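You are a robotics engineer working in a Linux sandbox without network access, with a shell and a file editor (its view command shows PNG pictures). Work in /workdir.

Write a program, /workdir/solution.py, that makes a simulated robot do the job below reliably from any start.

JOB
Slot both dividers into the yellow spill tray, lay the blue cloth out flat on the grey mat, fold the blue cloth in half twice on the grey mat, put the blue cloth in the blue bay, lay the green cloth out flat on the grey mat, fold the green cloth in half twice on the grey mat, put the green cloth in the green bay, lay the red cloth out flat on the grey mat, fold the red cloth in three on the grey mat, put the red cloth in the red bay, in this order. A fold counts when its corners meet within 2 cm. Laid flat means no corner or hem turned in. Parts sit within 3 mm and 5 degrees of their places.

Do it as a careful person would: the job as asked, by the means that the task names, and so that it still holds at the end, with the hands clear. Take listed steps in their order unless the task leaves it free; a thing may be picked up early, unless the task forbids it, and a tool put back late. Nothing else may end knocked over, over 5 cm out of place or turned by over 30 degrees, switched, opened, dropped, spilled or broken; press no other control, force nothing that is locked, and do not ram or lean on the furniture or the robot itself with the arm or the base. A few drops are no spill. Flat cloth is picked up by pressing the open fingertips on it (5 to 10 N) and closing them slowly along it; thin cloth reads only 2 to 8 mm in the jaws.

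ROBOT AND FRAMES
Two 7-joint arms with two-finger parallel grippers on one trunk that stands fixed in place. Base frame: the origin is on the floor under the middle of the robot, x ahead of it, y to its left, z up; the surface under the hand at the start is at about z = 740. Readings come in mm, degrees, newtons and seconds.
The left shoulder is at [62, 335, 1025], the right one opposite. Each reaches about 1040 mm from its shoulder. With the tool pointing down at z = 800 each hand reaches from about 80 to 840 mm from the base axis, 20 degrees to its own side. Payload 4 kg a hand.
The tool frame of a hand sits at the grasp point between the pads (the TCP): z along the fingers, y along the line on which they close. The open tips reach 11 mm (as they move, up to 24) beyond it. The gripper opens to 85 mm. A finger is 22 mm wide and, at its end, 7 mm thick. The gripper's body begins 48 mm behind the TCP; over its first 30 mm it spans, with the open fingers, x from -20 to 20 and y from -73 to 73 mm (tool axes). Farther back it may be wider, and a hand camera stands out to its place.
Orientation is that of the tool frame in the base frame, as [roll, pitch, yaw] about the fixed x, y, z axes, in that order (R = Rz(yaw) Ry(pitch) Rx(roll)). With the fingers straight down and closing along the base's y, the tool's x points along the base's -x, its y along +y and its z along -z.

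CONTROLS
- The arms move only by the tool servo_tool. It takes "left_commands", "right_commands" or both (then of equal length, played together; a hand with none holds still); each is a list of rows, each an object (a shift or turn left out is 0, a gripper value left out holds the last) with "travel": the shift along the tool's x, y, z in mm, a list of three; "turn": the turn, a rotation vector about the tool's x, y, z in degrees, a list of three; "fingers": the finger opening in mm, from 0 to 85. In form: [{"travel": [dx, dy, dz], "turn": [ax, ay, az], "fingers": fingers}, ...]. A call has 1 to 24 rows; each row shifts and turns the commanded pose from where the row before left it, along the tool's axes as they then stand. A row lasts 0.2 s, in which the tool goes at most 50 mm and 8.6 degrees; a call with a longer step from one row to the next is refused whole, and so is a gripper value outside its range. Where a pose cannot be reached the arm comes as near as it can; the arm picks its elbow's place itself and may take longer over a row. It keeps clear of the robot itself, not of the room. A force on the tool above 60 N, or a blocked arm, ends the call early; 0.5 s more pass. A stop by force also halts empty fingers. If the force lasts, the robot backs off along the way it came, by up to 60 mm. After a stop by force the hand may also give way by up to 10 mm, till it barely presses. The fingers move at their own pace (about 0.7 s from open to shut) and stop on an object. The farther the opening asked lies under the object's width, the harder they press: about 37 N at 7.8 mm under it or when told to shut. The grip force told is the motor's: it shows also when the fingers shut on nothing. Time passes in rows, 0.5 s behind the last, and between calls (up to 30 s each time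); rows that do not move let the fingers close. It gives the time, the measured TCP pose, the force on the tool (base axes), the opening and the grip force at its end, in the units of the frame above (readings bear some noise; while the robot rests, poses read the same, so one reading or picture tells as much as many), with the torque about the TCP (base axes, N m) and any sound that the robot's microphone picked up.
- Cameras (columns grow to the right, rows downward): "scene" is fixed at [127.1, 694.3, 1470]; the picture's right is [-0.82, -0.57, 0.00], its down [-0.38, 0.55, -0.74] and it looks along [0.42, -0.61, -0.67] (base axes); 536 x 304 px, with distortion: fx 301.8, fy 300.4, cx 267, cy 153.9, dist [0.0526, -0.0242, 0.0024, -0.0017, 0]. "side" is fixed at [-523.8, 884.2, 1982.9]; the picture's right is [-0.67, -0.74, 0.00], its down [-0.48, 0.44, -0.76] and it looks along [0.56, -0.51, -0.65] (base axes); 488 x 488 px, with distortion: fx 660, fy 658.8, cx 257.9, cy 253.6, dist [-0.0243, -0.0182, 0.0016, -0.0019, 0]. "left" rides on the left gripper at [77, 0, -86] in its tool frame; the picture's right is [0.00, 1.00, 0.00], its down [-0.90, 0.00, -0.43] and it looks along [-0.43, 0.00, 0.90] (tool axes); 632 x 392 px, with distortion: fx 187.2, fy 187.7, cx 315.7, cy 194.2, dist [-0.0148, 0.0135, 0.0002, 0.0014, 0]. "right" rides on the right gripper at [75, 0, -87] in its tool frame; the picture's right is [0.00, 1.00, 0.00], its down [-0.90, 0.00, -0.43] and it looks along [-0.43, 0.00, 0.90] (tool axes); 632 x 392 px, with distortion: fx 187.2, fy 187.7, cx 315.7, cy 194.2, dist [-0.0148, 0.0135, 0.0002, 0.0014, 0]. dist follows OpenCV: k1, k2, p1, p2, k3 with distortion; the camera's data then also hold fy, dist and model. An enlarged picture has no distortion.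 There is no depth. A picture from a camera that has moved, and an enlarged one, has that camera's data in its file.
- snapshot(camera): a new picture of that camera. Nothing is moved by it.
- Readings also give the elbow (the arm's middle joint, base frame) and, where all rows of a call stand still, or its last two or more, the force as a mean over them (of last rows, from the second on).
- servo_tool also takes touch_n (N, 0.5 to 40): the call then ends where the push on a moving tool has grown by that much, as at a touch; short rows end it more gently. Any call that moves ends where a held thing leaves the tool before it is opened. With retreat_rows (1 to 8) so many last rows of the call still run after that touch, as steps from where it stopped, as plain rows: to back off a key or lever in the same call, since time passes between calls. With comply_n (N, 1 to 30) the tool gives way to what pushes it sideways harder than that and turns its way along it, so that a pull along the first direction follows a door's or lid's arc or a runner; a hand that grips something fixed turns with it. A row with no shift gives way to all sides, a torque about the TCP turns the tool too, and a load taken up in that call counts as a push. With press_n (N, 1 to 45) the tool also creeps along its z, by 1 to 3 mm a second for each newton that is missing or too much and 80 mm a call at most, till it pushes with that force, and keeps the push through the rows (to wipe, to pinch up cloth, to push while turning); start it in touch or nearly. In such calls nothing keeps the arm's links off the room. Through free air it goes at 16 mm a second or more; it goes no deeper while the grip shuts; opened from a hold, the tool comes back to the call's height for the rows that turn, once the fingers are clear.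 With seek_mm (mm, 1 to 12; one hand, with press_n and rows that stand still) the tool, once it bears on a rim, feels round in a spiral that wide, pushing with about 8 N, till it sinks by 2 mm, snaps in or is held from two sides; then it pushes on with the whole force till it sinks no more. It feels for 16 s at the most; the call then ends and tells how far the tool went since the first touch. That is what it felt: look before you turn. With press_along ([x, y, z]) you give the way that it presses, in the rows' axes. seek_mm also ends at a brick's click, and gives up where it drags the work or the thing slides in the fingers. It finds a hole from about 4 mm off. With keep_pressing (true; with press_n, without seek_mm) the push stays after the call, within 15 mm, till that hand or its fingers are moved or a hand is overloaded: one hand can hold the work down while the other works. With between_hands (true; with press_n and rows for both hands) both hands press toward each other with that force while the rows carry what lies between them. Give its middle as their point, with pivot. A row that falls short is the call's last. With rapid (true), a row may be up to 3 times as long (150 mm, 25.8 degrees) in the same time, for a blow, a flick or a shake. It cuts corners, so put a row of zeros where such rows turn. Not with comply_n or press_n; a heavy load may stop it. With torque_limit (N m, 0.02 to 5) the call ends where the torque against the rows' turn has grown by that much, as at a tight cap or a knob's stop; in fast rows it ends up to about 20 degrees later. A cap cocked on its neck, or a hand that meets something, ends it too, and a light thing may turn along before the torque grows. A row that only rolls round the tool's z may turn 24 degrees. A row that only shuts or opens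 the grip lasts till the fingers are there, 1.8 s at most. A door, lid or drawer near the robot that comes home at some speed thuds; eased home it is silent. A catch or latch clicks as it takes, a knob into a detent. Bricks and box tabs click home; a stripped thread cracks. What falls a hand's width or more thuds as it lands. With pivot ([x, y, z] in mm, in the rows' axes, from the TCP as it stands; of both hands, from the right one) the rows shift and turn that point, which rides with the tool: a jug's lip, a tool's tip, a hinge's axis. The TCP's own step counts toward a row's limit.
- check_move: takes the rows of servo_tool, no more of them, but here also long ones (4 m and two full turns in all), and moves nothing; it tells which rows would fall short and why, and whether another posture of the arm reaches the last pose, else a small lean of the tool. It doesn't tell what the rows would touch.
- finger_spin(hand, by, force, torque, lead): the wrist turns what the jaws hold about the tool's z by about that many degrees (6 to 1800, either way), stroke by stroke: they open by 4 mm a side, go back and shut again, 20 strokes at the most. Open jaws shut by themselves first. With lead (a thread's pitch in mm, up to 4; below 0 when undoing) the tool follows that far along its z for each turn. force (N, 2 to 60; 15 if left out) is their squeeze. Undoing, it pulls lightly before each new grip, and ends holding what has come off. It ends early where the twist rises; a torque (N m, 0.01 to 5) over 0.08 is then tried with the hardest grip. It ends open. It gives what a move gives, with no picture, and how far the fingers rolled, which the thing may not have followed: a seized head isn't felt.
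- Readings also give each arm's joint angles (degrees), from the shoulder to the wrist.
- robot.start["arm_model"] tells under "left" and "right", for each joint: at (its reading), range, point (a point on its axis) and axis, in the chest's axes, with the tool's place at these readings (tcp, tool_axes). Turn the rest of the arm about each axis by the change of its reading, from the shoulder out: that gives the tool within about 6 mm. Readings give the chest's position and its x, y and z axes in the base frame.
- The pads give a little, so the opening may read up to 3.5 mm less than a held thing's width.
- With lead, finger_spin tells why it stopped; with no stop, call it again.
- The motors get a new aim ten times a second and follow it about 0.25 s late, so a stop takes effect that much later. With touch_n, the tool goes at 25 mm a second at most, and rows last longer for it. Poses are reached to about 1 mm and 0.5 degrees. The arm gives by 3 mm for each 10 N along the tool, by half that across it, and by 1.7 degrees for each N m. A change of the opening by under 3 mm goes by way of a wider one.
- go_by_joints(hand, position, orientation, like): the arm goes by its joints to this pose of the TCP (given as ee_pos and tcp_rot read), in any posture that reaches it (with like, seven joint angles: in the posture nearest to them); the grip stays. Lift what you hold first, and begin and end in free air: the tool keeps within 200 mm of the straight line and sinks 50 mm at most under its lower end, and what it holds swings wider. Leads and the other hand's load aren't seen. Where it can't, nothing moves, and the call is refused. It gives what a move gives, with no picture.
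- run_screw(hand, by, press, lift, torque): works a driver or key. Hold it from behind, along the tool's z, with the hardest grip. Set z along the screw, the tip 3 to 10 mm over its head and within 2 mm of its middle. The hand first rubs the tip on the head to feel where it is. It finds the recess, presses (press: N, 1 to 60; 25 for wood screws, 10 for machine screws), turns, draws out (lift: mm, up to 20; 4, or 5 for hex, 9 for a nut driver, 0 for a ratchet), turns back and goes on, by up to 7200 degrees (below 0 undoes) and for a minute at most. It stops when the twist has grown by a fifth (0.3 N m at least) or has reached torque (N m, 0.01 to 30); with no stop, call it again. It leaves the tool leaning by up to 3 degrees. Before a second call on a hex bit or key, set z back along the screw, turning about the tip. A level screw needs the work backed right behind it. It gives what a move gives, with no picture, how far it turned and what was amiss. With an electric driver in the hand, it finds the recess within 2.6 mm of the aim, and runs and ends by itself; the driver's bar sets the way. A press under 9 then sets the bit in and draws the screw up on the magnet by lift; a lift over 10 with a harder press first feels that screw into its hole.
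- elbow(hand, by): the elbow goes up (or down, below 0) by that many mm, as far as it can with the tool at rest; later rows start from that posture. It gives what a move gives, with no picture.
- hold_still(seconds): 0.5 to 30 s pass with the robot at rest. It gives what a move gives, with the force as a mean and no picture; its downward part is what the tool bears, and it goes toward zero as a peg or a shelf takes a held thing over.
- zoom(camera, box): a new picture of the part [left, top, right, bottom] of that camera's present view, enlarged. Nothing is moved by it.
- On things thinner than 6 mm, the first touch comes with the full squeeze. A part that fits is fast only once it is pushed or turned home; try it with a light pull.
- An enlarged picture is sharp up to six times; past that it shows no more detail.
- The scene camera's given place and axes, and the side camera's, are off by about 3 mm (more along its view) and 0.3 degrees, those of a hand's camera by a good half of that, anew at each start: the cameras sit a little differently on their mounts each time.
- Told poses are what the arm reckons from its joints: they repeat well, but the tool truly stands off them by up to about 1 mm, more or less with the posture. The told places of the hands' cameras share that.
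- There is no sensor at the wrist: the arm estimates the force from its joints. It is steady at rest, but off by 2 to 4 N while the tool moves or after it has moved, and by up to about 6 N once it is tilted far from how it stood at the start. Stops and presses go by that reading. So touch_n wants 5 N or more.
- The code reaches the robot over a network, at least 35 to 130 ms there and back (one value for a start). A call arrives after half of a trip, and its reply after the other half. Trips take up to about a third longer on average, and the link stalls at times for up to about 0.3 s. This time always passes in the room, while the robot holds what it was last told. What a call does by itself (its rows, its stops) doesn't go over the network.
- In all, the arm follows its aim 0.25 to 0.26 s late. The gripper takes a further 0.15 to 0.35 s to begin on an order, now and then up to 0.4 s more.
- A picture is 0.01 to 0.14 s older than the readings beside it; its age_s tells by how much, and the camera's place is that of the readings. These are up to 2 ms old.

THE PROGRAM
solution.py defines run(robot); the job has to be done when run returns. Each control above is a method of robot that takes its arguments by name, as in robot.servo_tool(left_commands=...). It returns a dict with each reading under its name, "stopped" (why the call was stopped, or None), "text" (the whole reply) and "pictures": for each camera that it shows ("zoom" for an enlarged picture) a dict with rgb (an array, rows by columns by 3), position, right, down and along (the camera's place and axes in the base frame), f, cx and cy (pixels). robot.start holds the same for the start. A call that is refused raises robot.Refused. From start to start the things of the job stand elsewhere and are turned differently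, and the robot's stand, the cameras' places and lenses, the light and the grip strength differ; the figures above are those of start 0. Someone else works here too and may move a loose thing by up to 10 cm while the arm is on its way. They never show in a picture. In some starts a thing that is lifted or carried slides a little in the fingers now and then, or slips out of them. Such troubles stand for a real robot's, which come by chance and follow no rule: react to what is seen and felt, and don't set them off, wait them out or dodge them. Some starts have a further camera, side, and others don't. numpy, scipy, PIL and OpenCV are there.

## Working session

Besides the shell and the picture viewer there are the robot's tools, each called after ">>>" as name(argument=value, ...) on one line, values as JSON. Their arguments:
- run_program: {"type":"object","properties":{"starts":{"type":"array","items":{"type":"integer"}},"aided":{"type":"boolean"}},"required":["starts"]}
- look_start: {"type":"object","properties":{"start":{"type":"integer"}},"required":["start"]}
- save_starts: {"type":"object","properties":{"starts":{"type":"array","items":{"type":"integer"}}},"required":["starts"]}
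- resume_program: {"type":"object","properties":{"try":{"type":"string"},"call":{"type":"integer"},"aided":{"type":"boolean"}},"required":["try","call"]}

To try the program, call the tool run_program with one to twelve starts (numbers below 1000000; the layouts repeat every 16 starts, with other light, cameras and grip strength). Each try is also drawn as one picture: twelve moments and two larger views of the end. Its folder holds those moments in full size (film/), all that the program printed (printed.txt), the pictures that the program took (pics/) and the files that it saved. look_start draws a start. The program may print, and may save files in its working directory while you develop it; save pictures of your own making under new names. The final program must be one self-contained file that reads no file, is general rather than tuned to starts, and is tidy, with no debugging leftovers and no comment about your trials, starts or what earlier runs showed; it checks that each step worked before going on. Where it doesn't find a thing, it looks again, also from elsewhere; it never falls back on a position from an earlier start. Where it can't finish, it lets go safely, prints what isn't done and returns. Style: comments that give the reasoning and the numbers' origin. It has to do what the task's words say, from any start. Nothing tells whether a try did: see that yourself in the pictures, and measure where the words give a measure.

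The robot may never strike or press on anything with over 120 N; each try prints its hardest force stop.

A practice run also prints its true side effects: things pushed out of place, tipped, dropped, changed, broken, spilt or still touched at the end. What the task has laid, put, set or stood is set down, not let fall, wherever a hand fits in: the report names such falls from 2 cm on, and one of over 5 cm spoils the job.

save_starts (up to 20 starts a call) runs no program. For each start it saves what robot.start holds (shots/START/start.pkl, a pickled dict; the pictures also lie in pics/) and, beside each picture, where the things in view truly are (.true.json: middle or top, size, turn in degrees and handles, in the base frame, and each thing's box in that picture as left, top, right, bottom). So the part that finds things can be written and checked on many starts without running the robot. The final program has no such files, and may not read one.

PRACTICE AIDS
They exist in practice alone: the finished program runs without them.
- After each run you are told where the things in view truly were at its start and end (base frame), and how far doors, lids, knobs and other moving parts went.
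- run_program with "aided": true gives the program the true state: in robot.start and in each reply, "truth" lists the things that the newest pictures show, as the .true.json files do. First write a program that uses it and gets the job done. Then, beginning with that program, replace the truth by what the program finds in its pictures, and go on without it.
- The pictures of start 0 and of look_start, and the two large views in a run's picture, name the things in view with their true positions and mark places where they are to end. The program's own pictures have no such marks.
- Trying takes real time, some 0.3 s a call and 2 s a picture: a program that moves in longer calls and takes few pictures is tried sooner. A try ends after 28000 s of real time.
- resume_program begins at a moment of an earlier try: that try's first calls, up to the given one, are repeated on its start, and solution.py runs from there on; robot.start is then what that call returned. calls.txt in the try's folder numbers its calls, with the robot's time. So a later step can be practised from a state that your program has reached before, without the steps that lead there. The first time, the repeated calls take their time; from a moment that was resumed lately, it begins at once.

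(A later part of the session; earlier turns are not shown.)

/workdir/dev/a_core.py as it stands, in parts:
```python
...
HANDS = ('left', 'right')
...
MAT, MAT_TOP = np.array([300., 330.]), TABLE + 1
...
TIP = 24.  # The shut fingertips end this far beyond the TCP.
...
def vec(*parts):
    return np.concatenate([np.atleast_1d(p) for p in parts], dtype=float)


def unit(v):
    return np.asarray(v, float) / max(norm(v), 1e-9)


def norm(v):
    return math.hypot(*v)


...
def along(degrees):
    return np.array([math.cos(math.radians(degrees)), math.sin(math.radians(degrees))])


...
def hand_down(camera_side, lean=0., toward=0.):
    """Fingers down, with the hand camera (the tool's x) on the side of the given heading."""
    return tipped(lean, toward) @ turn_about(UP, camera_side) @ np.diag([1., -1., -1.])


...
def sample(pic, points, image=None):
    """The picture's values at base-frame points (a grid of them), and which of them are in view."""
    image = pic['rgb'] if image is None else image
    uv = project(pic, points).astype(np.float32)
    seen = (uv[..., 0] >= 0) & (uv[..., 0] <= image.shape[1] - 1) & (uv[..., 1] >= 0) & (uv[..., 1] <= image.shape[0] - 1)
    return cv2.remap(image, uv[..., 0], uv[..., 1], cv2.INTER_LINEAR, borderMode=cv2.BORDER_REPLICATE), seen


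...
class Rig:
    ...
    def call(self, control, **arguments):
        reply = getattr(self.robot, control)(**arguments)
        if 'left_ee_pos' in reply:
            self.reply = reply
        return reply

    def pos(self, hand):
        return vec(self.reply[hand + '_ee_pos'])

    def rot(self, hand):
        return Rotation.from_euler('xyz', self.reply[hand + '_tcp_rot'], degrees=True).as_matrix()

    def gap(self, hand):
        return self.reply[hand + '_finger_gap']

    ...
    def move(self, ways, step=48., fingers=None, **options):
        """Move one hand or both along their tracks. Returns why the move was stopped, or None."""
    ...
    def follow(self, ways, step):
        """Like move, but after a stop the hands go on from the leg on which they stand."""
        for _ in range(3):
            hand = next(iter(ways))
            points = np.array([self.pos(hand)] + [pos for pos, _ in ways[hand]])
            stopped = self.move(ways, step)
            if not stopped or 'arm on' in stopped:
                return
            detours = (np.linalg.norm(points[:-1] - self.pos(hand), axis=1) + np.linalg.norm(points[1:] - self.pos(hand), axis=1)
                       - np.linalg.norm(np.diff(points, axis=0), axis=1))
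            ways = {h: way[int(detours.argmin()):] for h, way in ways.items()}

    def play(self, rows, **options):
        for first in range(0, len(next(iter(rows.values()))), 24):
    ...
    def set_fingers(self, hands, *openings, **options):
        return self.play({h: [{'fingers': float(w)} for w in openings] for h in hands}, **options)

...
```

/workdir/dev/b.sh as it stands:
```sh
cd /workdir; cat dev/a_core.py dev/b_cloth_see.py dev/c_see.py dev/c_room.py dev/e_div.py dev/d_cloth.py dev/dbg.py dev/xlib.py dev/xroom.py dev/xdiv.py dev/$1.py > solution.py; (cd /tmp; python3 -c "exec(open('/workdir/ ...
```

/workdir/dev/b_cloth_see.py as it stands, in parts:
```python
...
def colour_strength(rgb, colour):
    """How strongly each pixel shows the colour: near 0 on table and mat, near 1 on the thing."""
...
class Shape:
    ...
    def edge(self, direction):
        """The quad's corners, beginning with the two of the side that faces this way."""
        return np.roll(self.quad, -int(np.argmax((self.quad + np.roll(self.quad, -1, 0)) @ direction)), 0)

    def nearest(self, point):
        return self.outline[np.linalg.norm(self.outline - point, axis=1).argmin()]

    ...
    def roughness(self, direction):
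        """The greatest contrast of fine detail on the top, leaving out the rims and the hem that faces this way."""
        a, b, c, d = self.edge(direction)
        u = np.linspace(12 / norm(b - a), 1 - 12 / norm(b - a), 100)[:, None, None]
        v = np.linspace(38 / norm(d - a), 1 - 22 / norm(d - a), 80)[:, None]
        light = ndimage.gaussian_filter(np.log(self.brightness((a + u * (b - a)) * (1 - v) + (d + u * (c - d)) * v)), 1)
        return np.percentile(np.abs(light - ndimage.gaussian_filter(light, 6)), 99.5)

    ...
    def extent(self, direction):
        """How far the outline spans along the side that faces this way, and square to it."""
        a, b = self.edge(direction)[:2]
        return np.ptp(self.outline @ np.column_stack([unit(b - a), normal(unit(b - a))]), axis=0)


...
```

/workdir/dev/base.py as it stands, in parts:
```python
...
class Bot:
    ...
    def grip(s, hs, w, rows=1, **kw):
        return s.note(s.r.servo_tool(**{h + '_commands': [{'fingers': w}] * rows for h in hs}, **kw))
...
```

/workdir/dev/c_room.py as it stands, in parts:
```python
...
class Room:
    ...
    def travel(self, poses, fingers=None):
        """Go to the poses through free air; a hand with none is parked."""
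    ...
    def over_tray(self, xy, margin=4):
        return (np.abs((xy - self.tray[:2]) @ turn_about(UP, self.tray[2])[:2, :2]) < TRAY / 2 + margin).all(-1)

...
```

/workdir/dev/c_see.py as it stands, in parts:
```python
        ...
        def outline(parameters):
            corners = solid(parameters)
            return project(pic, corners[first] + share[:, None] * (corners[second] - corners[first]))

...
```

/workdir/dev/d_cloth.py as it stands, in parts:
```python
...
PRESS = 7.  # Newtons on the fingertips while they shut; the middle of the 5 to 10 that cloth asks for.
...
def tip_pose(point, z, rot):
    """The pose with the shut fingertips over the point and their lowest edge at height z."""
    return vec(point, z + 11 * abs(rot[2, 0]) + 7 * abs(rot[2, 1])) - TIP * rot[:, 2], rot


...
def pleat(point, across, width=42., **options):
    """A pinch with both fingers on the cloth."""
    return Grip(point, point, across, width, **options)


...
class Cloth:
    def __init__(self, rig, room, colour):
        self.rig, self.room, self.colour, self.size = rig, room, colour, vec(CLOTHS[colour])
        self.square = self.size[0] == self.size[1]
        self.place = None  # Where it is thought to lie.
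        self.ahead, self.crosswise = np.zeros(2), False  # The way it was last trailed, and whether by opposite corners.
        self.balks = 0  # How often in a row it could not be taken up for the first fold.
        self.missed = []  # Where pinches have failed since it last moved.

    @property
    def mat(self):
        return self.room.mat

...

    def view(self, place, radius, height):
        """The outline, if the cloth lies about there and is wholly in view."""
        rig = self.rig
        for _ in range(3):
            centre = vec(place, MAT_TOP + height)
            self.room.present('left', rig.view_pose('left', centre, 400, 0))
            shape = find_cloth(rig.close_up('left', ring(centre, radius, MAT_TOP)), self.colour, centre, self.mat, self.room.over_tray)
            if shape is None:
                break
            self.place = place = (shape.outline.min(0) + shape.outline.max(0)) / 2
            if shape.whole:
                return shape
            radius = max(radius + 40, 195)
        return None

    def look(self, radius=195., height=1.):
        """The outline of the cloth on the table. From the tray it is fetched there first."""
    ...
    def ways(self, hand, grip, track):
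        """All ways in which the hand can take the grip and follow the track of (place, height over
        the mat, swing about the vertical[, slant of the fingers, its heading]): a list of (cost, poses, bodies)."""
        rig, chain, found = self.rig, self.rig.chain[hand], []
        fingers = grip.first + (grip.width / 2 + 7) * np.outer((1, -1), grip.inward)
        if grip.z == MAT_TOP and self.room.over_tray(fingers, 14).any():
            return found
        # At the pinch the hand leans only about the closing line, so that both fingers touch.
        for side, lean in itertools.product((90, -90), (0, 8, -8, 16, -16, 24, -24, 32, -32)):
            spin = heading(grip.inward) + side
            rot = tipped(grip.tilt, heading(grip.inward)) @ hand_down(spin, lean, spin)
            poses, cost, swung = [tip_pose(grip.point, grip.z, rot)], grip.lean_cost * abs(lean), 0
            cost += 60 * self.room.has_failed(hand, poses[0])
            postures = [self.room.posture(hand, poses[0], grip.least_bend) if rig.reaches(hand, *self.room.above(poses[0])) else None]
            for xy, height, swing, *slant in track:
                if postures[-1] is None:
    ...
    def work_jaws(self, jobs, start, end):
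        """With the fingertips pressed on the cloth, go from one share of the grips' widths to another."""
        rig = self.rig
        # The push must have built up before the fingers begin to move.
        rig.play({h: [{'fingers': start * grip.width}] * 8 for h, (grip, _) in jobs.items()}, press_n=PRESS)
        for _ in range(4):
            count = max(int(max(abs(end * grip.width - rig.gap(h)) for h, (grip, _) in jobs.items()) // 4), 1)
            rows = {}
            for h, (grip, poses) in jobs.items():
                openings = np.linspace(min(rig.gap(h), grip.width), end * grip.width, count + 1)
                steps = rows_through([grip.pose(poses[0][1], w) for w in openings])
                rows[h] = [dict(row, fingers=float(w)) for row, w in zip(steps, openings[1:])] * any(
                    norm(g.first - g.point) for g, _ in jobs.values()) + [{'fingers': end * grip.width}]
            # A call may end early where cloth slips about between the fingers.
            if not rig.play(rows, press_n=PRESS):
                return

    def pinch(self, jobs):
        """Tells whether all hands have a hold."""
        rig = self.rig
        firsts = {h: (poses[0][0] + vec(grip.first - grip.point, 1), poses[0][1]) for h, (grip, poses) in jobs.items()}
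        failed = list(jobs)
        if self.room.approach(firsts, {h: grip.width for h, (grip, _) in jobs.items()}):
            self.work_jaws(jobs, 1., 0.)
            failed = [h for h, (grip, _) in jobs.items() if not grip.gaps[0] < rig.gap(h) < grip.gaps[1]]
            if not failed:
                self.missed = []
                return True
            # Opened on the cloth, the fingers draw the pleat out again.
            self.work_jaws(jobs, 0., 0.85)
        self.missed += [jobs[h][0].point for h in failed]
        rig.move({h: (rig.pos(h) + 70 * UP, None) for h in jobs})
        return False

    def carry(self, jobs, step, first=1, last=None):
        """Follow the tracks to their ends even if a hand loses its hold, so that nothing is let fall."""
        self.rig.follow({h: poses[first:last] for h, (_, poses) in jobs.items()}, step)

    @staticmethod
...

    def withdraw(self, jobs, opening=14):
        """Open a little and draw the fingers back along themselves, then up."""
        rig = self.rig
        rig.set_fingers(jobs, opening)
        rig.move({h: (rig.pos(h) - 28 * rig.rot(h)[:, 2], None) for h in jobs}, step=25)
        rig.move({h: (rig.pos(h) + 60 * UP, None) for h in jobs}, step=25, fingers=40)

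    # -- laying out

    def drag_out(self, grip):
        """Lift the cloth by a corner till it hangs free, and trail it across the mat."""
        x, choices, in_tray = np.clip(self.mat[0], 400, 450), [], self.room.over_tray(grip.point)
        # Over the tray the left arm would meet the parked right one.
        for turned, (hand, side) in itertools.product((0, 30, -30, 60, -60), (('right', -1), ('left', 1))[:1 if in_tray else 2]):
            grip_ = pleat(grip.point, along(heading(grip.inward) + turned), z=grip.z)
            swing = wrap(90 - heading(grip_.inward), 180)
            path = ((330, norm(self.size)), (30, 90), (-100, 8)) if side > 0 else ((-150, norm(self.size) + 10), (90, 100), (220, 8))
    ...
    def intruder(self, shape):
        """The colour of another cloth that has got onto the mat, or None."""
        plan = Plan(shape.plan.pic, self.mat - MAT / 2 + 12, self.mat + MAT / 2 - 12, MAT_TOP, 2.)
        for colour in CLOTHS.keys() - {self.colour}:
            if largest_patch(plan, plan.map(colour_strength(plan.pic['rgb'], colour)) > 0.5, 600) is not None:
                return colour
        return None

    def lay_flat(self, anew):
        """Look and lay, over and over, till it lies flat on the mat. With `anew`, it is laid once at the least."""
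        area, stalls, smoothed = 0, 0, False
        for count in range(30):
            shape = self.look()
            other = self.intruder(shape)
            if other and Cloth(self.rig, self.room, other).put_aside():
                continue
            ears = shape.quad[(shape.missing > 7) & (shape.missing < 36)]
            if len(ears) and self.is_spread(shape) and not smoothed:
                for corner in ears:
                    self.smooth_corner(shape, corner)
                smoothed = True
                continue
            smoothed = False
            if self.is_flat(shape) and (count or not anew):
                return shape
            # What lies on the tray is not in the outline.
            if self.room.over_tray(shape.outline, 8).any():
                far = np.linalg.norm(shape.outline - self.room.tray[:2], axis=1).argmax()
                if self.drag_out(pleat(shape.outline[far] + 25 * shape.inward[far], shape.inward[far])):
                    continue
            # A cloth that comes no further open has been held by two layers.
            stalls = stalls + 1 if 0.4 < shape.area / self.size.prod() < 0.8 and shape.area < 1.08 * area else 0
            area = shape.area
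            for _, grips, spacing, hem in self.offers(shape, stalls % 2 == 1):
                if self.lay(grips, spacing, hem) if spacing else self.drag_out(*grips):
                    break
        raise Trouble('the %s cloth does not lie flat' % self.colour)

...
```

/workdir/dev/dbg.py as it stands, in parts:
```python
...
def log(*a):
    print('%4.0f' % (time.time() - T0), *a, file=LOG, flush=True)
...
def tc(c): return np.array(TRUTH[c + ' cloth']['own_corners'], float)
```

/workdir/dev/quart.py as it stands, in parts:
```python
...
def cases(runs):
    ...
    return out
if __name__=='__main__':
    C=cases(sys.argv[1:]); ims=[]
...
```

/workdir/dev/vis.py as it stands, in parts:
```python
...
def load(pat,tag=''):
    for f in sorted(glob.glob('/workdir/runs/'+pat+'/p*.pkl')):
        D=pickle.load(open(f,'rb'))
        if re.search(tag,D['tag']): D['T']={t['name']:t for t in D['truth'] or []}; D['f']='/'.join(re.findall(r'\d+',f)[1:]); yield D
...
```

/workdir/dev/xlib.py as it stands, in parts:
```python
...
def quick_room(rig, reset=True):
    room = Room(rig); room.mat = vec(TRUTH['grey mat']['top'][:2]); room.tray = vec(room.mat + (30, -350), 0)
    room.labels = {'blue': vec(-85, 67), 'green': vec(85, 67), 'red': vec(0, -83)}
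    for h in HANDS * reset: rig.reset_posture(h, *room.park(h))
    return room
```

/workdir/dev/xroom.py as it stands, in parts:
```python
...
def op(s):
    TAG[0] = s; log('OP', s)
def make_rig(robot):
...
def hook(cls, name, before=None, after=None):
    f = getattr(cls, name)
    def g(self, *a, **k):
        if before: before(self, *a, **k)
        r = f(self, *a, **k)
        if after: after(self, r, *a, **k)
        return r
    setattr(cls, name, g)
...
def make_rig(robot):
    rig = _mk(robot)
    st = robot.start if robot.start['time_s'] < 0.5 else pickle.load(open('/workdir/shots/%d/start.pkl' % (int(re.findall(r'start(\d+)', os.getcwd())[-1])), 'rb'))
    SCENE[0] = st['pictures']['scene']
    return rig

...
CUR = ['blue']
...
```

```bash
cd /workdir; python3 - <<'EOF'
import re
p='dev/d_cloth.py'; s=open(p).read()
s=s.replace("""        self.missed = []  # Where pinches have failed since it last moved.
""","""        self.missed = []  # Where pinches have failed since it last moved.
        self.snag = None  # Where it has held fast to the mat when it was to be lifted.
        self.touched = False
""")
s=s.replace("""            if shape is None:
                break
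            self.place = place = (shape.outline.min(0) + shape.outline.max(0)) / 2
""","""            caught = [h for h in HANDS if self.touched and not (shape and shape.whole) and self.clings_to(h)]
            if caught:
                self.strip_off(caught[0])
                place, radius = self.mat, 235
                continue
            if shape is None:
                break
            self.place = place = (shape.outline.min(0) + shape.outline.max(0)) / 2
""")
s=s.replace("""        for _ in range(3):
            centre = vec(place, MAT_TOP + height)""","""        for _ in range(4):
            centre = vec(place, MAT_TOP + height)""")
s=s.replace("""    def view(self, place, radius, height):""",'''    def clings_to(self, hand):
        """Whether the cloth shows right below the open fingertips, as it does if it has caught on one of them."""
        rig = self.rig
        pic, reach = rig.call('snapshot', camera=hand)['pictures'][hand], rig.gap(hand) / 2 + 15
        below = np.array([[(0, y, z) for y in np.linspace(-reach, reach, 30)] for z in range(20, 45, 3)])
        return np.mean(sample(pic, rig.pos(hand) + below @ rig.rot(hand).T, colour_strength(pic['rgb'], self.colour))[0] > 0.42) > 0.1

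    def view(self, place, radius, height):''')
s=s.replace("""        if grip.z == MAT_TOP and self.room.over_tray(fingers, 14).any():
            return found
""","""        # The table ends some 25 mm before the mat.
        if grip.z == MAT_TOP and (self.room.over_tray(fingers, 14).any() or fingers[:, 0].min() < self.mat[0] - MAT[0] / 2 - 25):
            return found
""")
s=s.replace("""        failed = list(jobs)
        if self.room.approach""","""        failed, self.touched = list(jobs), True
        if self.room.approach""")
s=s.replace("""        self.rig.follow({h: poses[first:last] for h, (_, poses) in jobs.items()}, step)
""","""        blocked = self.rig.follow({h: poses[first:last] for h, (_, poses) in jobs.items()}, step)
        if blocked and first == 1:
            tips = min(blocked, key=lambda pos: pos[2])
            self.snag = tips[:2] if tips[2] < MAT_TOP + TIP + 40 else None
""")
s=s.replace("""    # -- laying out
""",'''    def strip_off(self, hand):
        """Trail a cloth that has caught on a finger across the mat; the other hand holds it there while the finger is drawn out."""
        rig, other, side = self.rig, HANDS[hand == 'left'], 1 if hand == 'left' else -1

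        def pose(y, z, camera):
            return tip_pose(vec(np.clip(self.mat[0], 400, 450), self.mat[1] + side * y), MAT_TOP + z, hand_down(camera * side * 60))

        self.room.travel({hand: pose(-70, 300, 1)})
        rig.move({hand: [pose(30, 120, 1), pose(125, 20, 1)]})
        rig.move({other: [pose(-40, 120, -1), pose(0, 70, -1), pose(0, 3, -1)]}, fingers=60)
        rig.set_fingers([other], *[60] * 8, 0, press_n=PRESS)
        rig.move({hand: pose(220, 70, 1)}, step=12, fingers=20)
        self.withdraw([other], 36)

    def pull_free(self, shape):
        """Cloth that holds fast to the mat comes free when it is drawn along the mat and over its edge."""
        point = shape.nearest(self.snag)
        point = point + 18 * unit(shape.centre - point) if norm(point - self.snag) < 25 else self.snag
        goals = [point + ((self.mat + MAT / 2 - point) @ way + 65) * way for way in (X, Y)]
        plan = self.plan([(norm(goal - point) / 10, {h: (pleat(point, along(turn)), [(goal, 3, 0), (goal, 40, 0)])}, None)
                          for goal in goals for turn in range(0, 180, 45) for h in HANDS])
        self.snag = None
        if plan and self.pinch(plan[0]):
            self.carry(plan[0], 12)
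            self.withdraw(plan[0], 36)

    # -- laying out
''')
s=s.replace("""            other = self.intruder(shape)
""","""            if self.snag is not None:
                self.pull_free(shape)
                continue
            other = self.intruder(shape)
""")
open(p,'w').write(s)
p='dev/a_core.py'; s=open(p).read()
s=s.replace('''        """Like move, but after a stop the hands go on from the leg on which they stand."""
        for _ in range(3):''','''        """Like move, but after a stop the hands go on from the leg on which they stand.
        Returns where they stood if something held an arm back, or None."""
        blocked = None
        for _ in range(3):''')
s=s.replace("""            if not stopped or 'arm on' in stopped:
                return
""","""            if not stopped or 'arm on' in stopped:
                break
            if 'blocked' in stopped:
                blocked = blocked or [self.pos(h) for h in ways]
""")
s=s.replace("""            ways = {h: way[int(detours.argmin()):] for h, way in ways.items()}
""","""            ways = {h: way[int(detours.argmin()):] for h, way in ways.items()}
        return blocked
""")
open(p,'w').write(s)
EOF
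cat > dev/x33.py <<'EOF'
def run(robot):
    rig = make_rig(robot); CUR[0] = 'red'; room = quick_room(rig, False)
    C = Cloth(rig, room, 'red'); C.place = room.mat; C.touched = True
    hook(Cloth, 'clings_to', after=lambda s, r, h: log('CLINGS', h, r))
    hook(Cloth, 'strip_off', before=lambda s, h: op('strip'))
    C.look()
    print(tc('red'))
EOF
bash dev/b.sh x33; grep -n "stopped" runs/053_start73/log.txt | head -2 | cut -c200-; python3 - <<'EOF'
import pickle
D=pickle.load(open('/workdir/runs/053_start73/p041.pkl','rb')); print(D['reply'].get('stopped'))
EOF
grep -h "blocked" runs/053_start73/calls.txt runs/053_start73/printed.txt | head -3
```

```text
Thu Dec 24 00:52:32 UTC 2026
1  57] !! stopped in row 12 (right hand): the force on the tool changed by as much as was asked; the commanded pose now lies on the row's line, as far along as the tool got
w 6 (right hand): the arm was blocked; the commanded pose is now the measured one
None
```

```bash
cd /workdir; cat > /tmp/q2.py <<'EOF'
import sys; sys.argv=['x']
exec(open('/workdir/dev/quart.py').read().split("if __name__")[0])
C=cases(['045','046','047','048','049','050','051','052','053'])
for bay in (False,True):
    print('BAY' if bay else 'MAT')
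    for c in sorted([c for c in C if c['bay']==bay],key=lambda c:c['d']):
        s=c['s']; e=s.extent(X); K=c['K']
        d3=np.linalg.norm(K[:,None]-K,axis=2).max()
        q=s.edge(X); miss=[round(norm(s.nearest(p)-p)) for p in q]
        print(c['name'].ljust(12),'d %2d d3 %2d'%(c['d'],d3),'dx %2d dy %2d'%tuple(np.ptp(K[:,:2],axis=0)),'ext %.1f %.1f'%tuple(e),'fill %.3f'%(s.area/e.prod()),'area %d'%s.area,'rough %.2f'%s.roughness(Y),miss,'sides',s.sides.round())
EOF
python3 /tmp/q2.py
```

```text
MAT
/045:0:47    d  5 d3 13 dx  1 dy  5 ext 128.6 130.1 fill 0.966 area 16166 rough 0.04 [1, 3, 3, 1] sides [127. 128. 127. 127.]
053:64:169   d  6 d3 12 dx  3 dy  6 ext 129.5 129.6 fill 0.960 area 16118 rough 0.03 [1, 3, 1, 1] sides [124. 127. 128. 128.]
053:66:57    d  8 d3 16 dx  8 dy  4 ext 129.3 135.1 fill 0.936 area 16348 rough 0.03 [1, 1, 9, 1] sides [126. 124. 134. 127.]
053:66:174   d  8 d3 23 dx  8 dy  8 ext 131.4 136.4 fill 0.921 area 16507 rough 0.03 [0, 4, 8, 1] sides [126. 123. 135. 130.]
048:14:178   d 10 d3 10 dx  4 dy 10 ext 125.8 133.7 fill 0.943 area 15856 rough 0.08 [1, 5, 1, 2] sides [131. 124. 128. 122.]
053:64:180   d 10 d3 13 dx  5 dy  9 ext 131.1 131.8 fill 0.866 area 14964 rough 0.04 [2, 5, 2, 2] sides [116. 123. 115. 132.]
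053:49:55    d 10 d3 18 dx  6 dy  9 ext 126.4 133.5 fill 0.942 area 15890 rough 0.18 [2, 3, 13, 1] sides [129. 125. 128. 125.]
053:58:263   d 11 d3 19 dx 11 dy  5 ext 122.6 131.6 fill 0.955 area 15411 rough 0.04 [1, 2, 2, 1] sides [119. 125. 122. 129.]
/045:8:77    d 12 d3 20 dx  8 dy 10 ext 129.0 132.3 fill 0.966 area 16488 rough 0.03 [1, 6, 1, 1] sides [128. 129. 125. 131.]
048:16:65    d 12 d3 15 dx  6 dy 12 ext 131.8 131.6 fill 0.962 area 16681 rough 0.03 [2, 2, 8, 1] sides [128. 129. 131. 130.]
/046:3:70    d 12 d3 17 dx 12 dy  6 ext 130.5 133.5 fill 0.942 area 16411 rough 0.03 [2, 2, 5, 1] sides [126. 128. 128. 131.]
053:64:53    d 13 d3 15 dx  6 dy 12 ext 128.9 133.2 fill 0.962 area 16525 rough 0.03 [3, 4, 4, 1] sides [128. 128. 132. 127.]
053:66:273   d 13 d3 13 dx 12 dy  7 ext 130.5 132.0 fill 0.944 area 16264 rough 0.03 [2, 1, 6, 1] sides [130. 123. 128. 128.]
/046:0:142   d 13 d3 13 dx 13 dy  6 ext 130.3 133.4 fill 0.936 area 16257 rough 0.04 [2, 2, 3, 1] sides [125. 127. 128. 130.]
053:58:71    d 13 d3 19 dx 13 dy  8 ext 130.7 136.7 fill 0.899 area 16056 rough 0.04 [2, 1, 1, 3] sides [131. 129. 124. 123.]
/047:6:91    d 14 d3 20 dx 11 dy  9 ext 136.1 136.4 fill 0.863 area 16026 rough 0.14 [5, 4, 15, 5] sides [130. 108. 133. 142.]
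048:23:58    d 14 d3 18 dx  7 dy 14 ext 133.3 132.7 fill 0.963 area 17027 rough 0.03 [2, 4, 5, 1] sides [129. 132. 131. 131.]
/045:3:48    d 15 d3 15 dx 12 dy  9 ext 131.3 134.9 fill 0.939 area 16620 rough 0.03 [1, 9, 3, 2] sides [130. 128. 134. 125.]
/047:4:68    d 15 d3 22 dx  4 dy 15 ext 129.2 130.8 fill 0.962 area 16255 rough 0.04 [3, 5, 2, 1] sides [126. 127. 127. 130.]
048:12:193   d 15 d3 17 dx  9 dy 15 ext 133.5 135.2 fill 0.936 area 16880 rough 0.04 [0, 5, 12, 1] sides [127. 127. 135. 132.]
048:20:63    d 15 d3 16 dx 15 dy  8 ext 131.6 139.2 fill 0.918 area 16819 rough 0.03 [2, 4, 14, 1] sides [128. 127. 140. 127.]
048:20:65    d 15 d3 16 dx 15 dy  8 ext 131.5 138.9 fill 0.919 area 16791 rough 0.03 [2, 4, 14, 1] sides [128. 128. 139. 126.]
053:59:73    d 15 d3 21 dx  5 dy 15 ext 126.5 131.0 fill 0.952 area 15781 rough 0.03 [1, 4, 0, 1] sides [125. 124. 129. 123.]
/047:5:52    d 16 d3 17 dx  3 dy 16 ext 131.3 133.5 fill 0.946 area 16588 rough 0.03 [2, 6, 1, 0] sides [127. 127. 129. 133.]
048:16:169   d 16 d3 16 dx 16 dy 13 ext 131.8 132.8 fill 0.966 area 16903 rough 0.04 [2, 5, 0, 1] sides [131. 130. 129. 129.]
053:59:193   d 16 d3 24 dx 15 dy  9 ext 130.6 129.6 fill 0.937 area 15871 rough 0.04 [1, 6, 1, 3] sides [124. 129. 124. 128.]
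048:22:132   d 16 d3 20 dx 10 dy 16 ext 130.6 132.1 fill 0.956 area 16490 rough 0.04 [3, 7, 2, 0] sides [126. 130. 130. 129.]
048:12:50    d 17 d3 17 dx  6 dy 17 ext 133.2 132.3 fill 0.958 area 16872 rough 0.03 [2, 1, 8, 1] sides [130. 130. 129. 132.]
047:11:75    d 18 d3 26 dx  2 dy 18 ext 128.7 131.9 fill 0.961 area 16324 rough 0.03 [2, 3, 1, 1] sides [129. 127. 128. 127.]
045:12:47    d 18 d3 20 dx 16 dy 16 ext 133.1 131.1 fill 0.965 area 16849 rough 0.03 [1, 6, 1, 1] sides [130. 129. 132. 128.]
053:50:279   d 19 d3 20 dx 15 dy 13 ext 129.5 135.7 fill 0.935 area 16423 rough 0.03 [3, 14, 5, 3] sides [131. 122. 137. 127.]
048:14:76    d 20 d3 20 dx  8 dy 19 ext 133.1 131.5 fill 0.946 area 16549 rough 0.04 [1, 7, 8, 1] sides [127. 129. 134. 128.]
/046:4:122   d 20 d3 20 dx 14 dy 15 ext 137.1 145.9 fill 0.602 area 12041 rough 0.66 [10, 13, 17, 34] sides [137. 146. 137. 146.]
046:10:158   d 22 d3 34 dx 16 dy 16 ext 127.5 131.1 fill 0.952 area 15915 rough 0.04 [3, 2, 0, 1] sides [129. 123. 127. 126.]
/045:9:49    d 24 d3 26 dx 23 dy 11 ext 135.7 133.2 fill 0.939 area 16983 rough 0.03 [1, 12, 1, 2] sides [130. 130. 128. 135.]
048:21:51    d 25 d3 26 dx  6 dy 25 ext 137.1 131.2 fill 0.947 area 17029 rough 0.03 [3, 2, 9, 2] sides [129. 138. 129. 127.]
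048:21:53    d 25 d3 26 dx  6 dy 25 ext 137.1 131.3 fill 0.945 area 17013 rough 0.03 [3, 2, 9, 1] sides [128. 138. 130. 127.]
053:49:222   d 26 d3 31 dx 18 dy 19 ext 135.0 134.1 fill 0.899 area 16266 rough 0.03 [1, 16, 2, 2] sides [125. 133. 129. 130.]
/045:1:50    d 26 d3 26 dx 17 dy 21 ext 137.4 140.2 fill 0.910 area 17531 rough 0.04 [2, 16, 3, 1] sides [128. 130. 136. 139.]
048:15:51    d 27 d3 27 dx 11 dy 26 ext 137.5 130.0 fill 0.923 area 16486 rough 0.03 [1, 9, 4, 1] sides [127. 137. 129. 124.]
/045:5:50    d 29 d3 30 dx 16 dy 25 ext 139.4 139.1 fill 0.904 area 17522 rough 0.03 [2, 15, 2, 1] sides [128. 131. 137. 139.]
048:17:51    d 30 d3 30 dx 12 dy 28 ext 139.8 138.0 fill 0.915 area 17666 rough 0.04 [3, 14, 2, 3] sides [132. 135. 139. 131.]
048:17:53    d 30 d3 30 dx 12 dy 28 ext 139.7 138.1 fill 0.915 area 17647 rough 0.04 [4, 14, 2, 3] sides [132. 136. 139. 130.]
048:13:81    d 35 d3 51 dx 32 dy 20 ext 129.5 131.5 fill 0.935 area 15923 rough 0.10 [1, 4, 4, 1] sides [128. 128. 122. 127.]
048:13:83    d 35 d3 51 dx 32 dy 20 ext 129.4 132.0 fill 0.930 area 15894 rough 0.09 [1, 4, 3, 2] sides [127. 129. 122. 127.]
048:19:50    d 39 d3 39 dx  7 dy 39 ext 143.0 130.4 fill 0.941 area 17551 rough 0.03 [2, 7, 7, 2] sides [129. 135. 126. 144.]
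048:19:52    d 39 d3 39 dx  7 dy 39 ext 142.5 130.2 fill 0.939 area 17424 rough 0.03 [2, 7, 8, 2] sides [128. 133. 126. 144.]
053:68:78    d 76 d3 77 dx 44 dy 64 ext 120.6 136.2 fill 0.891 area 14635 rough 0.23 [3, 4, 0, 6] sides [138. 102. 127. 121.]
/047:9:62    d 98 d3 100 dx 20 dy 96 ext 128.2 136.2 fill 0.889 area 15515 rough 0.26 [5, 7, 11, 1] sides [111. 129. 130. 135.]
/045:4:64    d 118 d3 119 dx 99 dy 65 ext 139.7 137.9 fill 0.887 area 17101 rough 0.04 [3, 0, 6, 10] sides [136. 123. 135. 135.]
046:10:79    d 122 d3 122 dx 100 dy 75 ext 130.9 136.4 fill 0.848 area 15138 rough 0.21 [4, 0, 8, 2] sides [127.  98. 139. 132.]
048:18:51    d 138 d3 138 dx 122 dy 79 ext 135.9 132.3 fill 0.908 area 16323 rough 0.16 [8, 6, 9, 3] sides [130. 123. 128. 135.]
048:18:53    d 138 d3 138 dx 122 dy 79 ext 136.2 132.4 fill 0.904 area 16302 rough 0.15 [8, 6, 9, 3] sides [130. 123. 128. 135.]
045:10:61    d 152 d3 152 dx 120 dy 98 ext 126.4 135.5 fill 0.932 area 15974 rough 0.18 [2, 5, 8, 1] sides [121. 124. 136. 126.]
053:49:144   d 156 d3 156 dx 134 dy 81 ext 138.1 139.3 fill 0.848 area 16318 rough 0.15 [11, 1, 9, 8] sides [139. 125. 120. 133.]
/046:9:84    d 158 d3 158 dx 93 dy 130 ext 139.7 137.0 fill 0.669 area 12808 rough 0.95 [9, 3, 2, 0] sides [141.  96. 141. 138.]
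053:58:168   d 159 d3 160 dx 91 dy 135 ext 139.0 129.6 fill 0.939 area 16917 rough 0.16 [4, 7, 2, 3] sides [126. 126. 142. 129.]
/047:0:52    d 168 d3 168 dx 83 dy 149 ext 145.8 135.2 fill 0.928 area 18289 rough 0.19 [11, 6, 1, 4] sides [131. 149. 134. 132.]
/047:3:76    d 170 d3 171 dx 92 dy 144 ext 151.9 130.8 fill 0.922 area 18316 rough 0.15 [7, 2, 1, 22] sides [153. 128. 143. 126.]
BAY
048:14:187   d  8 d3  8 dx  7 dy  7 ext 129.6 133.8 fill 0.903 area 15663 rough 0.05 [3, 6, 8, 0] sides [122. 121. 124. 135.]
053:66:68    d 10 d3 17 dx  5 dy 10 ext 123.3 128.2 fill 0.876 area 13838 rough 0.04 [5, 1, 4, 1] sides [101. 125. 112. 127.]
048:23:67    d 12 d3 17 dx  5 dy 12 ext 131.0 126.7 fill 0.919 area 15265 rough 0.04 [0, 6, 0, 2] sides [119. 123. 125. 125.]
/045:0:61    d 12 d3 15 dx  4 dy 12 ext 130.2 125.4 fill 0.929 area 15160 rough 0.03 [2, 5, 1, 1] sides [120. 122. 126. 123.]
/045:8:90    d 13 d3 32 dx 13 dy  9 ext 129.9 136.7 fill 0.817 area 14505 rough 0.04 [0, 4, 2, 0] sides [113. 122. 112. 136.]
053:59:206   d 13 d3 22 dx 13 dy  8 ext 127.0 128.5 fill 0.889 area 14506 rough 0.05 [2, 3, 3, 1] sides [109. 123. 118. 129.]
045:12:61    d 13 d3 16 dx 10 dy 13 ext 132.3 125.8 fill 0.933 area 15525 rough 0.03 [2, 8, 4, 1] sides [125. 121. 127. 126.]
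048:16:74    d 13 d3 19 dx  5 dy 13 ext 133.5 124.8 fill 0.899 area 14981 rough 0.03 [1, 10, 4, 1] sides [118. 120. 124. 126.]
053:64:68    d 13 d3 17 dx 13 dy  4 ext 125.3 131.6 fill 0.844 area 13922 rough 0.10 [1, 3, 7, 1] sides [114. 119. 103. 131.]
053:64:72    d 13 d3 17 dx 13 dy  4 ext 122.4 130.7 fill 0.832 area 13320 rough 0.10 [1, 4, 8, 1] sides [108. 119. 100. 129.]
053:64:193   d 13 d3 18 dx  6 dy 13 ext 133.6 130.8 fill 0.808 area 14109 rough 0.05 [4, 5, 2, 2] sides [115. 117. 111. 132.]
048:12:59    d 15 d3 15 dx  6 dy 14 ext 124.0 127.9 fill 0.899 area 14254 rough 0.04 [4, 5, 1, 1] sides [104. 123. 121. 127.]
053:59:86    d 16 d3 20 dx  6 dy 15 ext 126.5 128.3 fill 0.916 area 14858 rough 0.03 [1, 1, 2, 2] sides [115. 123. 120. 126.]
048:22:141   d 16 d3 23 dx  7 dy 16 ext 127.5 128.4 fill 0.917 area 15010 rough 0.05 [1, 5, 1, 1] sides [120. 121. 121. 128.]
/045:3:61    d 17 d3 19 dx 14 dy 13 ext 132.4 135.3 fill 0.830 area 14871 rough 0.04 [0, 5, 5, 4] sides [119. 116. 119. 138.]
053:66:284   d 17 d3 20 dx 14 dy 14 ext 127.6 128.9 fill 0.884 area 14536 rough 0.05 [5, 12, 4, 4] sides [103. 124. 129. 129.]
048:20:75    d 18 d3 18 dx 17 dy  7 ext 129.9 135.6 fill 0.839 area 14769 rough 0.03 [3, 8, 14, 3] sides [119. 117. 140. 115.]
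048:14:85    d 18 d3 19 dx 11 dy 17 ext 132.8 127.7 fill 0.895 area 15173 rough 0.04 [1, 8, 5, 2] sides [120. 123. 126. 128.]
048:16:178   d 19 d3 22 dx 11 dy 19 ext 133.6 127.4 fill 0.909 area 15473 rough 0.03 [1, 5, 3, 1] sides [121. 123. 128. 124.]
048:13:92    d 20 d3 36 dx 20 dy 11 ext 122.7 127.5 fill 0.937 area 14659 rough 0.11 [2, 5, 1, 1] sides [115. 126. 117. 126.]
/046:0:151   d 22 d3 23 dx 20 dy 10 ext 131.0 133.2 fill 0.866 area 15117 rough 0.03 [1, 6, 13, 0] sides [119. 122. 136. 121.]
046:10:167   d 22 d3 29 dx 22 dy 16 ext 131.2 137.3 fill 0.822 area 14807 rough 0.05 [3, 8, 7, 2] sides [112. 119. 121. 137.]
/047:5:64    d 22 d3 24 dx  6 dy 22 ext 130.5 129.0 fill 0.914 area 15391 rough 0.04 [2, 5, 1, 1] sides [122. 120. 127. 129.]
053:58:276   d 24 d3 27 dx 23 dy 10 ext 128.3 135.0 fill 0.862 area 14936 rough 0.04 [2, 4, 13, 2] sides [123. 115. 117. 136.]
/047:4:80    d 24 d3 29 dx  4 dy 24 ext 129.0 129.5 fill 0.933 area 15590 rough 0.03 [2, 7, 1, 1] sides [123. 122. 125. 128.]
048:19:61    d 25 d3 25 dx  6 dy 25 ext 136.6 126.9 fill 0.924 area 16009 rough 0.03 [1, 4, 2, 1] sides [120. 128. 127. 131.]
047:11:87    d 25 d3 35 dx 13 dy 22 ext 126.6 134.2 fill 0.915 area 15543 rough 0.03 [1, 8, 4, 1] sides [126. 123. 119. 133.]
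048:15:60    d 25 d3 26 dx 13 dy 25 ext 141.3 133.3 fill 0.809 area 15242 rough 0.03 [1, 9, 3, 0] sides [118. 128. 134. 113.]
048:21:62    d 26 d3 26 dx  8 dy 25 ext 132.4 129.2 fill 0.887 area 15172 rough 0.03 [2, 3, 5, 3] sides [119. 125. 130. 120.]
048:17:63    d 28 d3 29 dx 16 dy 27 ext 138.2 133.9 fill 0.853 area 15786 rough 0.04 [3, 12, 3, 1] sides [125. 125. 135. 122.]
/045:9:62    d 28 d3 32 dx 26 dy 22 ext 134.0 136.4 fill 0.857 area 15658 rough 0.04 [3, 15, 5, 3] sides [122. 127. 137. 117.]
/045:1:63    d 33 d3 34 dx 23 dy 24 ext 137.2 141.7 fill 0.755 area 14680 rough 0.04 [4, 18, 3, 0] sides [100. 123. 124. 143.]
/046:3:79    d 34 d3 35 dx  9 dy 34 ext 138.8 126.9 fill 0.934 area 16433 rough 0.46 [0, 1, 2, 1] sides [131. 124. 128. 127.]
/045:5:63    d 37 d3 37 dx 15 dy 34 ext 136.7 137.8 fill 0.814 area 15335 rough 0.04 [3, 16, 2, 2] sides [116. 124. 121. 139.]
/045:4:77    d 110 d3 111 dx 101 dy 46 ext 128.2 141.5 fill 0.827 area 14992 rough 0.04 [2, 3, 5, 2] sides [128. 106. 142. 110.]
048:18:62    d 137 d3 137 dx 127 dy 74 ext 130.9 130.2 fill 0.850 area 14481 rough 0.16 [4, 9, 4, 0] sides [118. 109. 133. 125.]
045:10:74    d 151 d3 154 dx 113 dy 103 ext 125.2 134.4 fill 0.850 area 14314 rough 0.14 [4, 5, 11, 3] sides [106. 117. 123. 139.]
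```

>>> resume_program(try="053_start57", call=152, aided=true)

```text
start 57: the program ran to its end; ended at 337 s after 14 calls; force stops 0; side effects: none; picture: runs/058_start57/film.png
truly, at the start (base frame, mm): long divider middle [811.0, -153.0, 760.0], turned -128.0 degrees; short divider middle [691.0, -164.0, 765.0], turned -94.0 degrees; blue cloth middle [404.0, 391.0, 756.0], its own corners [[366.0, 468.0, 741.0], [356.0, 356.0, 741.0], [481.0, 275.0, 745.0], [495.0, 463.0, 741.0]], 41% lying open; grey mat top [425.0, 110.0, 741.0], turned -90.0 degrees; blue bay top [369.0, -172.0, 744.0], turned -90.0 degrees; green cloth middle [737.0, 438.0, 753.0], its own corners [[755.0, 484.0, 741.0], [806.0, 422.0, 742.0], [733.0, 502.0, 758.0], [650.0, 500.0, 741.0]], 25% lying open; green bay top [540.0, -172.0, 744.0], turned -90.0 degrees; red cloth middle [704.0, 178.0, 758.0], its own corners [[666.0, 199.0, 741.0], [727.0, 85.0, 742.0], [679.0, 218.0, 764.0], [662.0, 293.0, 741.0]], 24% lying open; red bay top [455.0, -324.0, 744.0], turned -90.0 degrees; spill tray middle [455.0, -240.0, 757.0], turned -90.0 degrees; divider stand middle [713.0, -166.0, 748.0], turned -94.0 degrees
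truly, at the end (base frame, mm): long divider middle [456.0, -257.0, 764.0], turned -180.0 degrees; short divider middle [456.0, -172.0, 764.0], turned 90.0 degrees; blue cloth middle [404.0, 391.0, 756.0], its own corners [[366.0, 468.0, 741.0], [356.0, 356.0, 741.0], [481.0, 275.0, 745.0], [495.0, 463.0, 741.0]], 41% lying open; grey mat top [425.0, 110.0, 741.0], turned -90.0 degrees; blue bay top [370.0, -172.0, 744.0], turned -90.0 degrees; green cloth middle [737.0, 438.0, 753.0], its own corners [[755.0, 484.0, 741.0], [806.0, 422.0, 742.0], [733.0, 502.0, 758.0], [650.0, 500.0, 741.0]], 25% lying open; green bay top [541.0, -172.0, 744.0], turned -90.0 degrees; red cloth middle [383.0, 111.0, 759.0], its own corners [[463.0, 98.0, 748.0], [415.0, 147.0, 767.0], [421.0, 88.0, 742.0], [341.0, 56.0, 742.0]], 25% lying open; red bay top [455.0, -324.0, 744.0], turned -90.0 degrees; spill tray middle [455.0, -240.0, 757.0], turned -90.0 degrees; divider stand middle [713.0, -166.0, 748.0], turned -94.0 degrees
[[463.  98. 748.]
 [415. 147. 767.]
 [421.  88. 742.]
 [341.  56. 742.]]
```

```bash
cd /workdir; cut -c1-250 runs/058_start57/log.txt; RAW=1 python3 dev/show.py 3 500 runs/058_start57/p*.pkl
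```

```text
 595 /workdir/runs/058_start57
 601 #1 t=314.4  L p=[ 394.6  110.5 1052. ] F=[ 1.3 -0.1 -1.5] gap=61.2 q=[ 31  13  -2  90   0  77 -33] R p=[ 420.8 -269.6  959.6] F=[ 0.3 -0.7 -1.4] gap=0.0 q=[ 18  13  11 109  -4  58  -5] 
 601    K [[388, 78, 823], [378, 88, 1014], [394, 102, 840], [370, 191, 742]]
 603 #2 zoom left 
 607 #3 snapshot left 
 607 CLINGS left True
 609 #4 snapshot right 
 609 CLINGS right False
 609 OP strip
 615 #5 t=318.0  L p=[ 425.2   39.6 1064.2] F=[-0.1  0.1 -0.5] gap=61.2 q=[ 43  22   7  76  -2  82 -96] R p=[ 419.7 -269.9  960.9] F=[-0.8 -0.6 -2.6] gap=0.0 q=[ 19  13  11 108  -3  59  -6] 
 615    K [[464, 14, 841], [436, 14, 1026], [427, 25, 852], [351, 44, 751]]
 621 #6 t=320.4  L p=[425.6 234.5 784.8] F=[ 1.  -0.8 -0.3] gap=60.5 q=[ 18  34   5 119  -6  27 -68] 
 621    K [[453, 92, 742], [419, 144, 767], [417, 95, 742], [340, 56, 742]]
 626 #7 t=323.5  R p=[425.7 109.6 767.7] F=[ 0.6 -0.2  1.1] gap=60.5 q=[ 64  54  27  78 -27  54 -91] 
 626    K [[451, 92, 764], [418, 142, 764], [418, 96, 742], [340, 56, 742]]
 639 #8 t=327.0 {'press_n': 7.0} R p=[424.3 111.5 771.6] F=[-3.6 -2.  10.1] gap=2.8 q=[ 65  54  27  79 -27  53 -91] 
 639    K [[456, 94, 752], [415, 147, 766], [420, 93, 742], [341, 56, 742]]
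 651 #9 t=329.4  L p=[425.9 329.2 835.1] F=[-0.3 -2.  -1. ] gap=20.5 q=[  4  26   6 119  -5  35 -55] 
 651    K [[456, 94, 752], [415, 147, 766], [420, 93, 742], [341, 56, 742]]
 651 ENDGAP [2.8]
 661 #10 t=331.8  R p=[423.7 112.2 773. ] F=[-0.1 -0.5 -0.4] gap=36.3 q=[ 65  54  27  79 -27  54 -91] 
 661    K [[462, 98, 748], [415, 147, 767], [421, 88, 742], [341, 56, 742]]
 664 #11 t=332.8  R p=[425.3 109.  793.8] F=[ 0.3 -0.6 -0.6] gap=36.3 q=[ 65  52  28  79 -26  56 -91] 
 664    K [[463, 98, 748], [415, 147, 767], [421, 88, 742], [341, 56, 742]]
 666 #12 t=334.1  R p=[425.2 109.8 853.8] F=[-0.1 -0.7 -0.8] gap=40.5 q=[ 66  48  29  75 -24  63 -94] 
 666    K [[463, 98, 748], [415, 147, 767], [421, 88, 742], [341, 56, 742]]
 669 #13 t=336.5  L p=[ 393.5  110.5 1050.4] F=[ 0.8  0.4 -0.5] gap=20.5 q=[ 24  14 -12  90   3  77 -36] R p=[ 420.1 -270.5  959.7] F=[ 0.2  0.3 -0.1] gap=40.5 q=[ 20  13  14 109  -4  58  -4] 
 669    K [[463, 98, 748], [415, 147, 767], [421, 88, 742], [341, 56, 742]]
 670 #14 zoom left strip
 671 STATE 0.25 813.0 edges [129.  71.  64.  86.] diag 44 120 [[463, 98, 748], [415, 147, 767], [421, 88, 742], [341, 56, 742]]
 671 SEEN 19002 [115. 180. 168. 218.] [19.  3.  9. 60.] [[289, 91], [330, -16], [466, 101], [423, 263]] EXT [184. 171.]
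```

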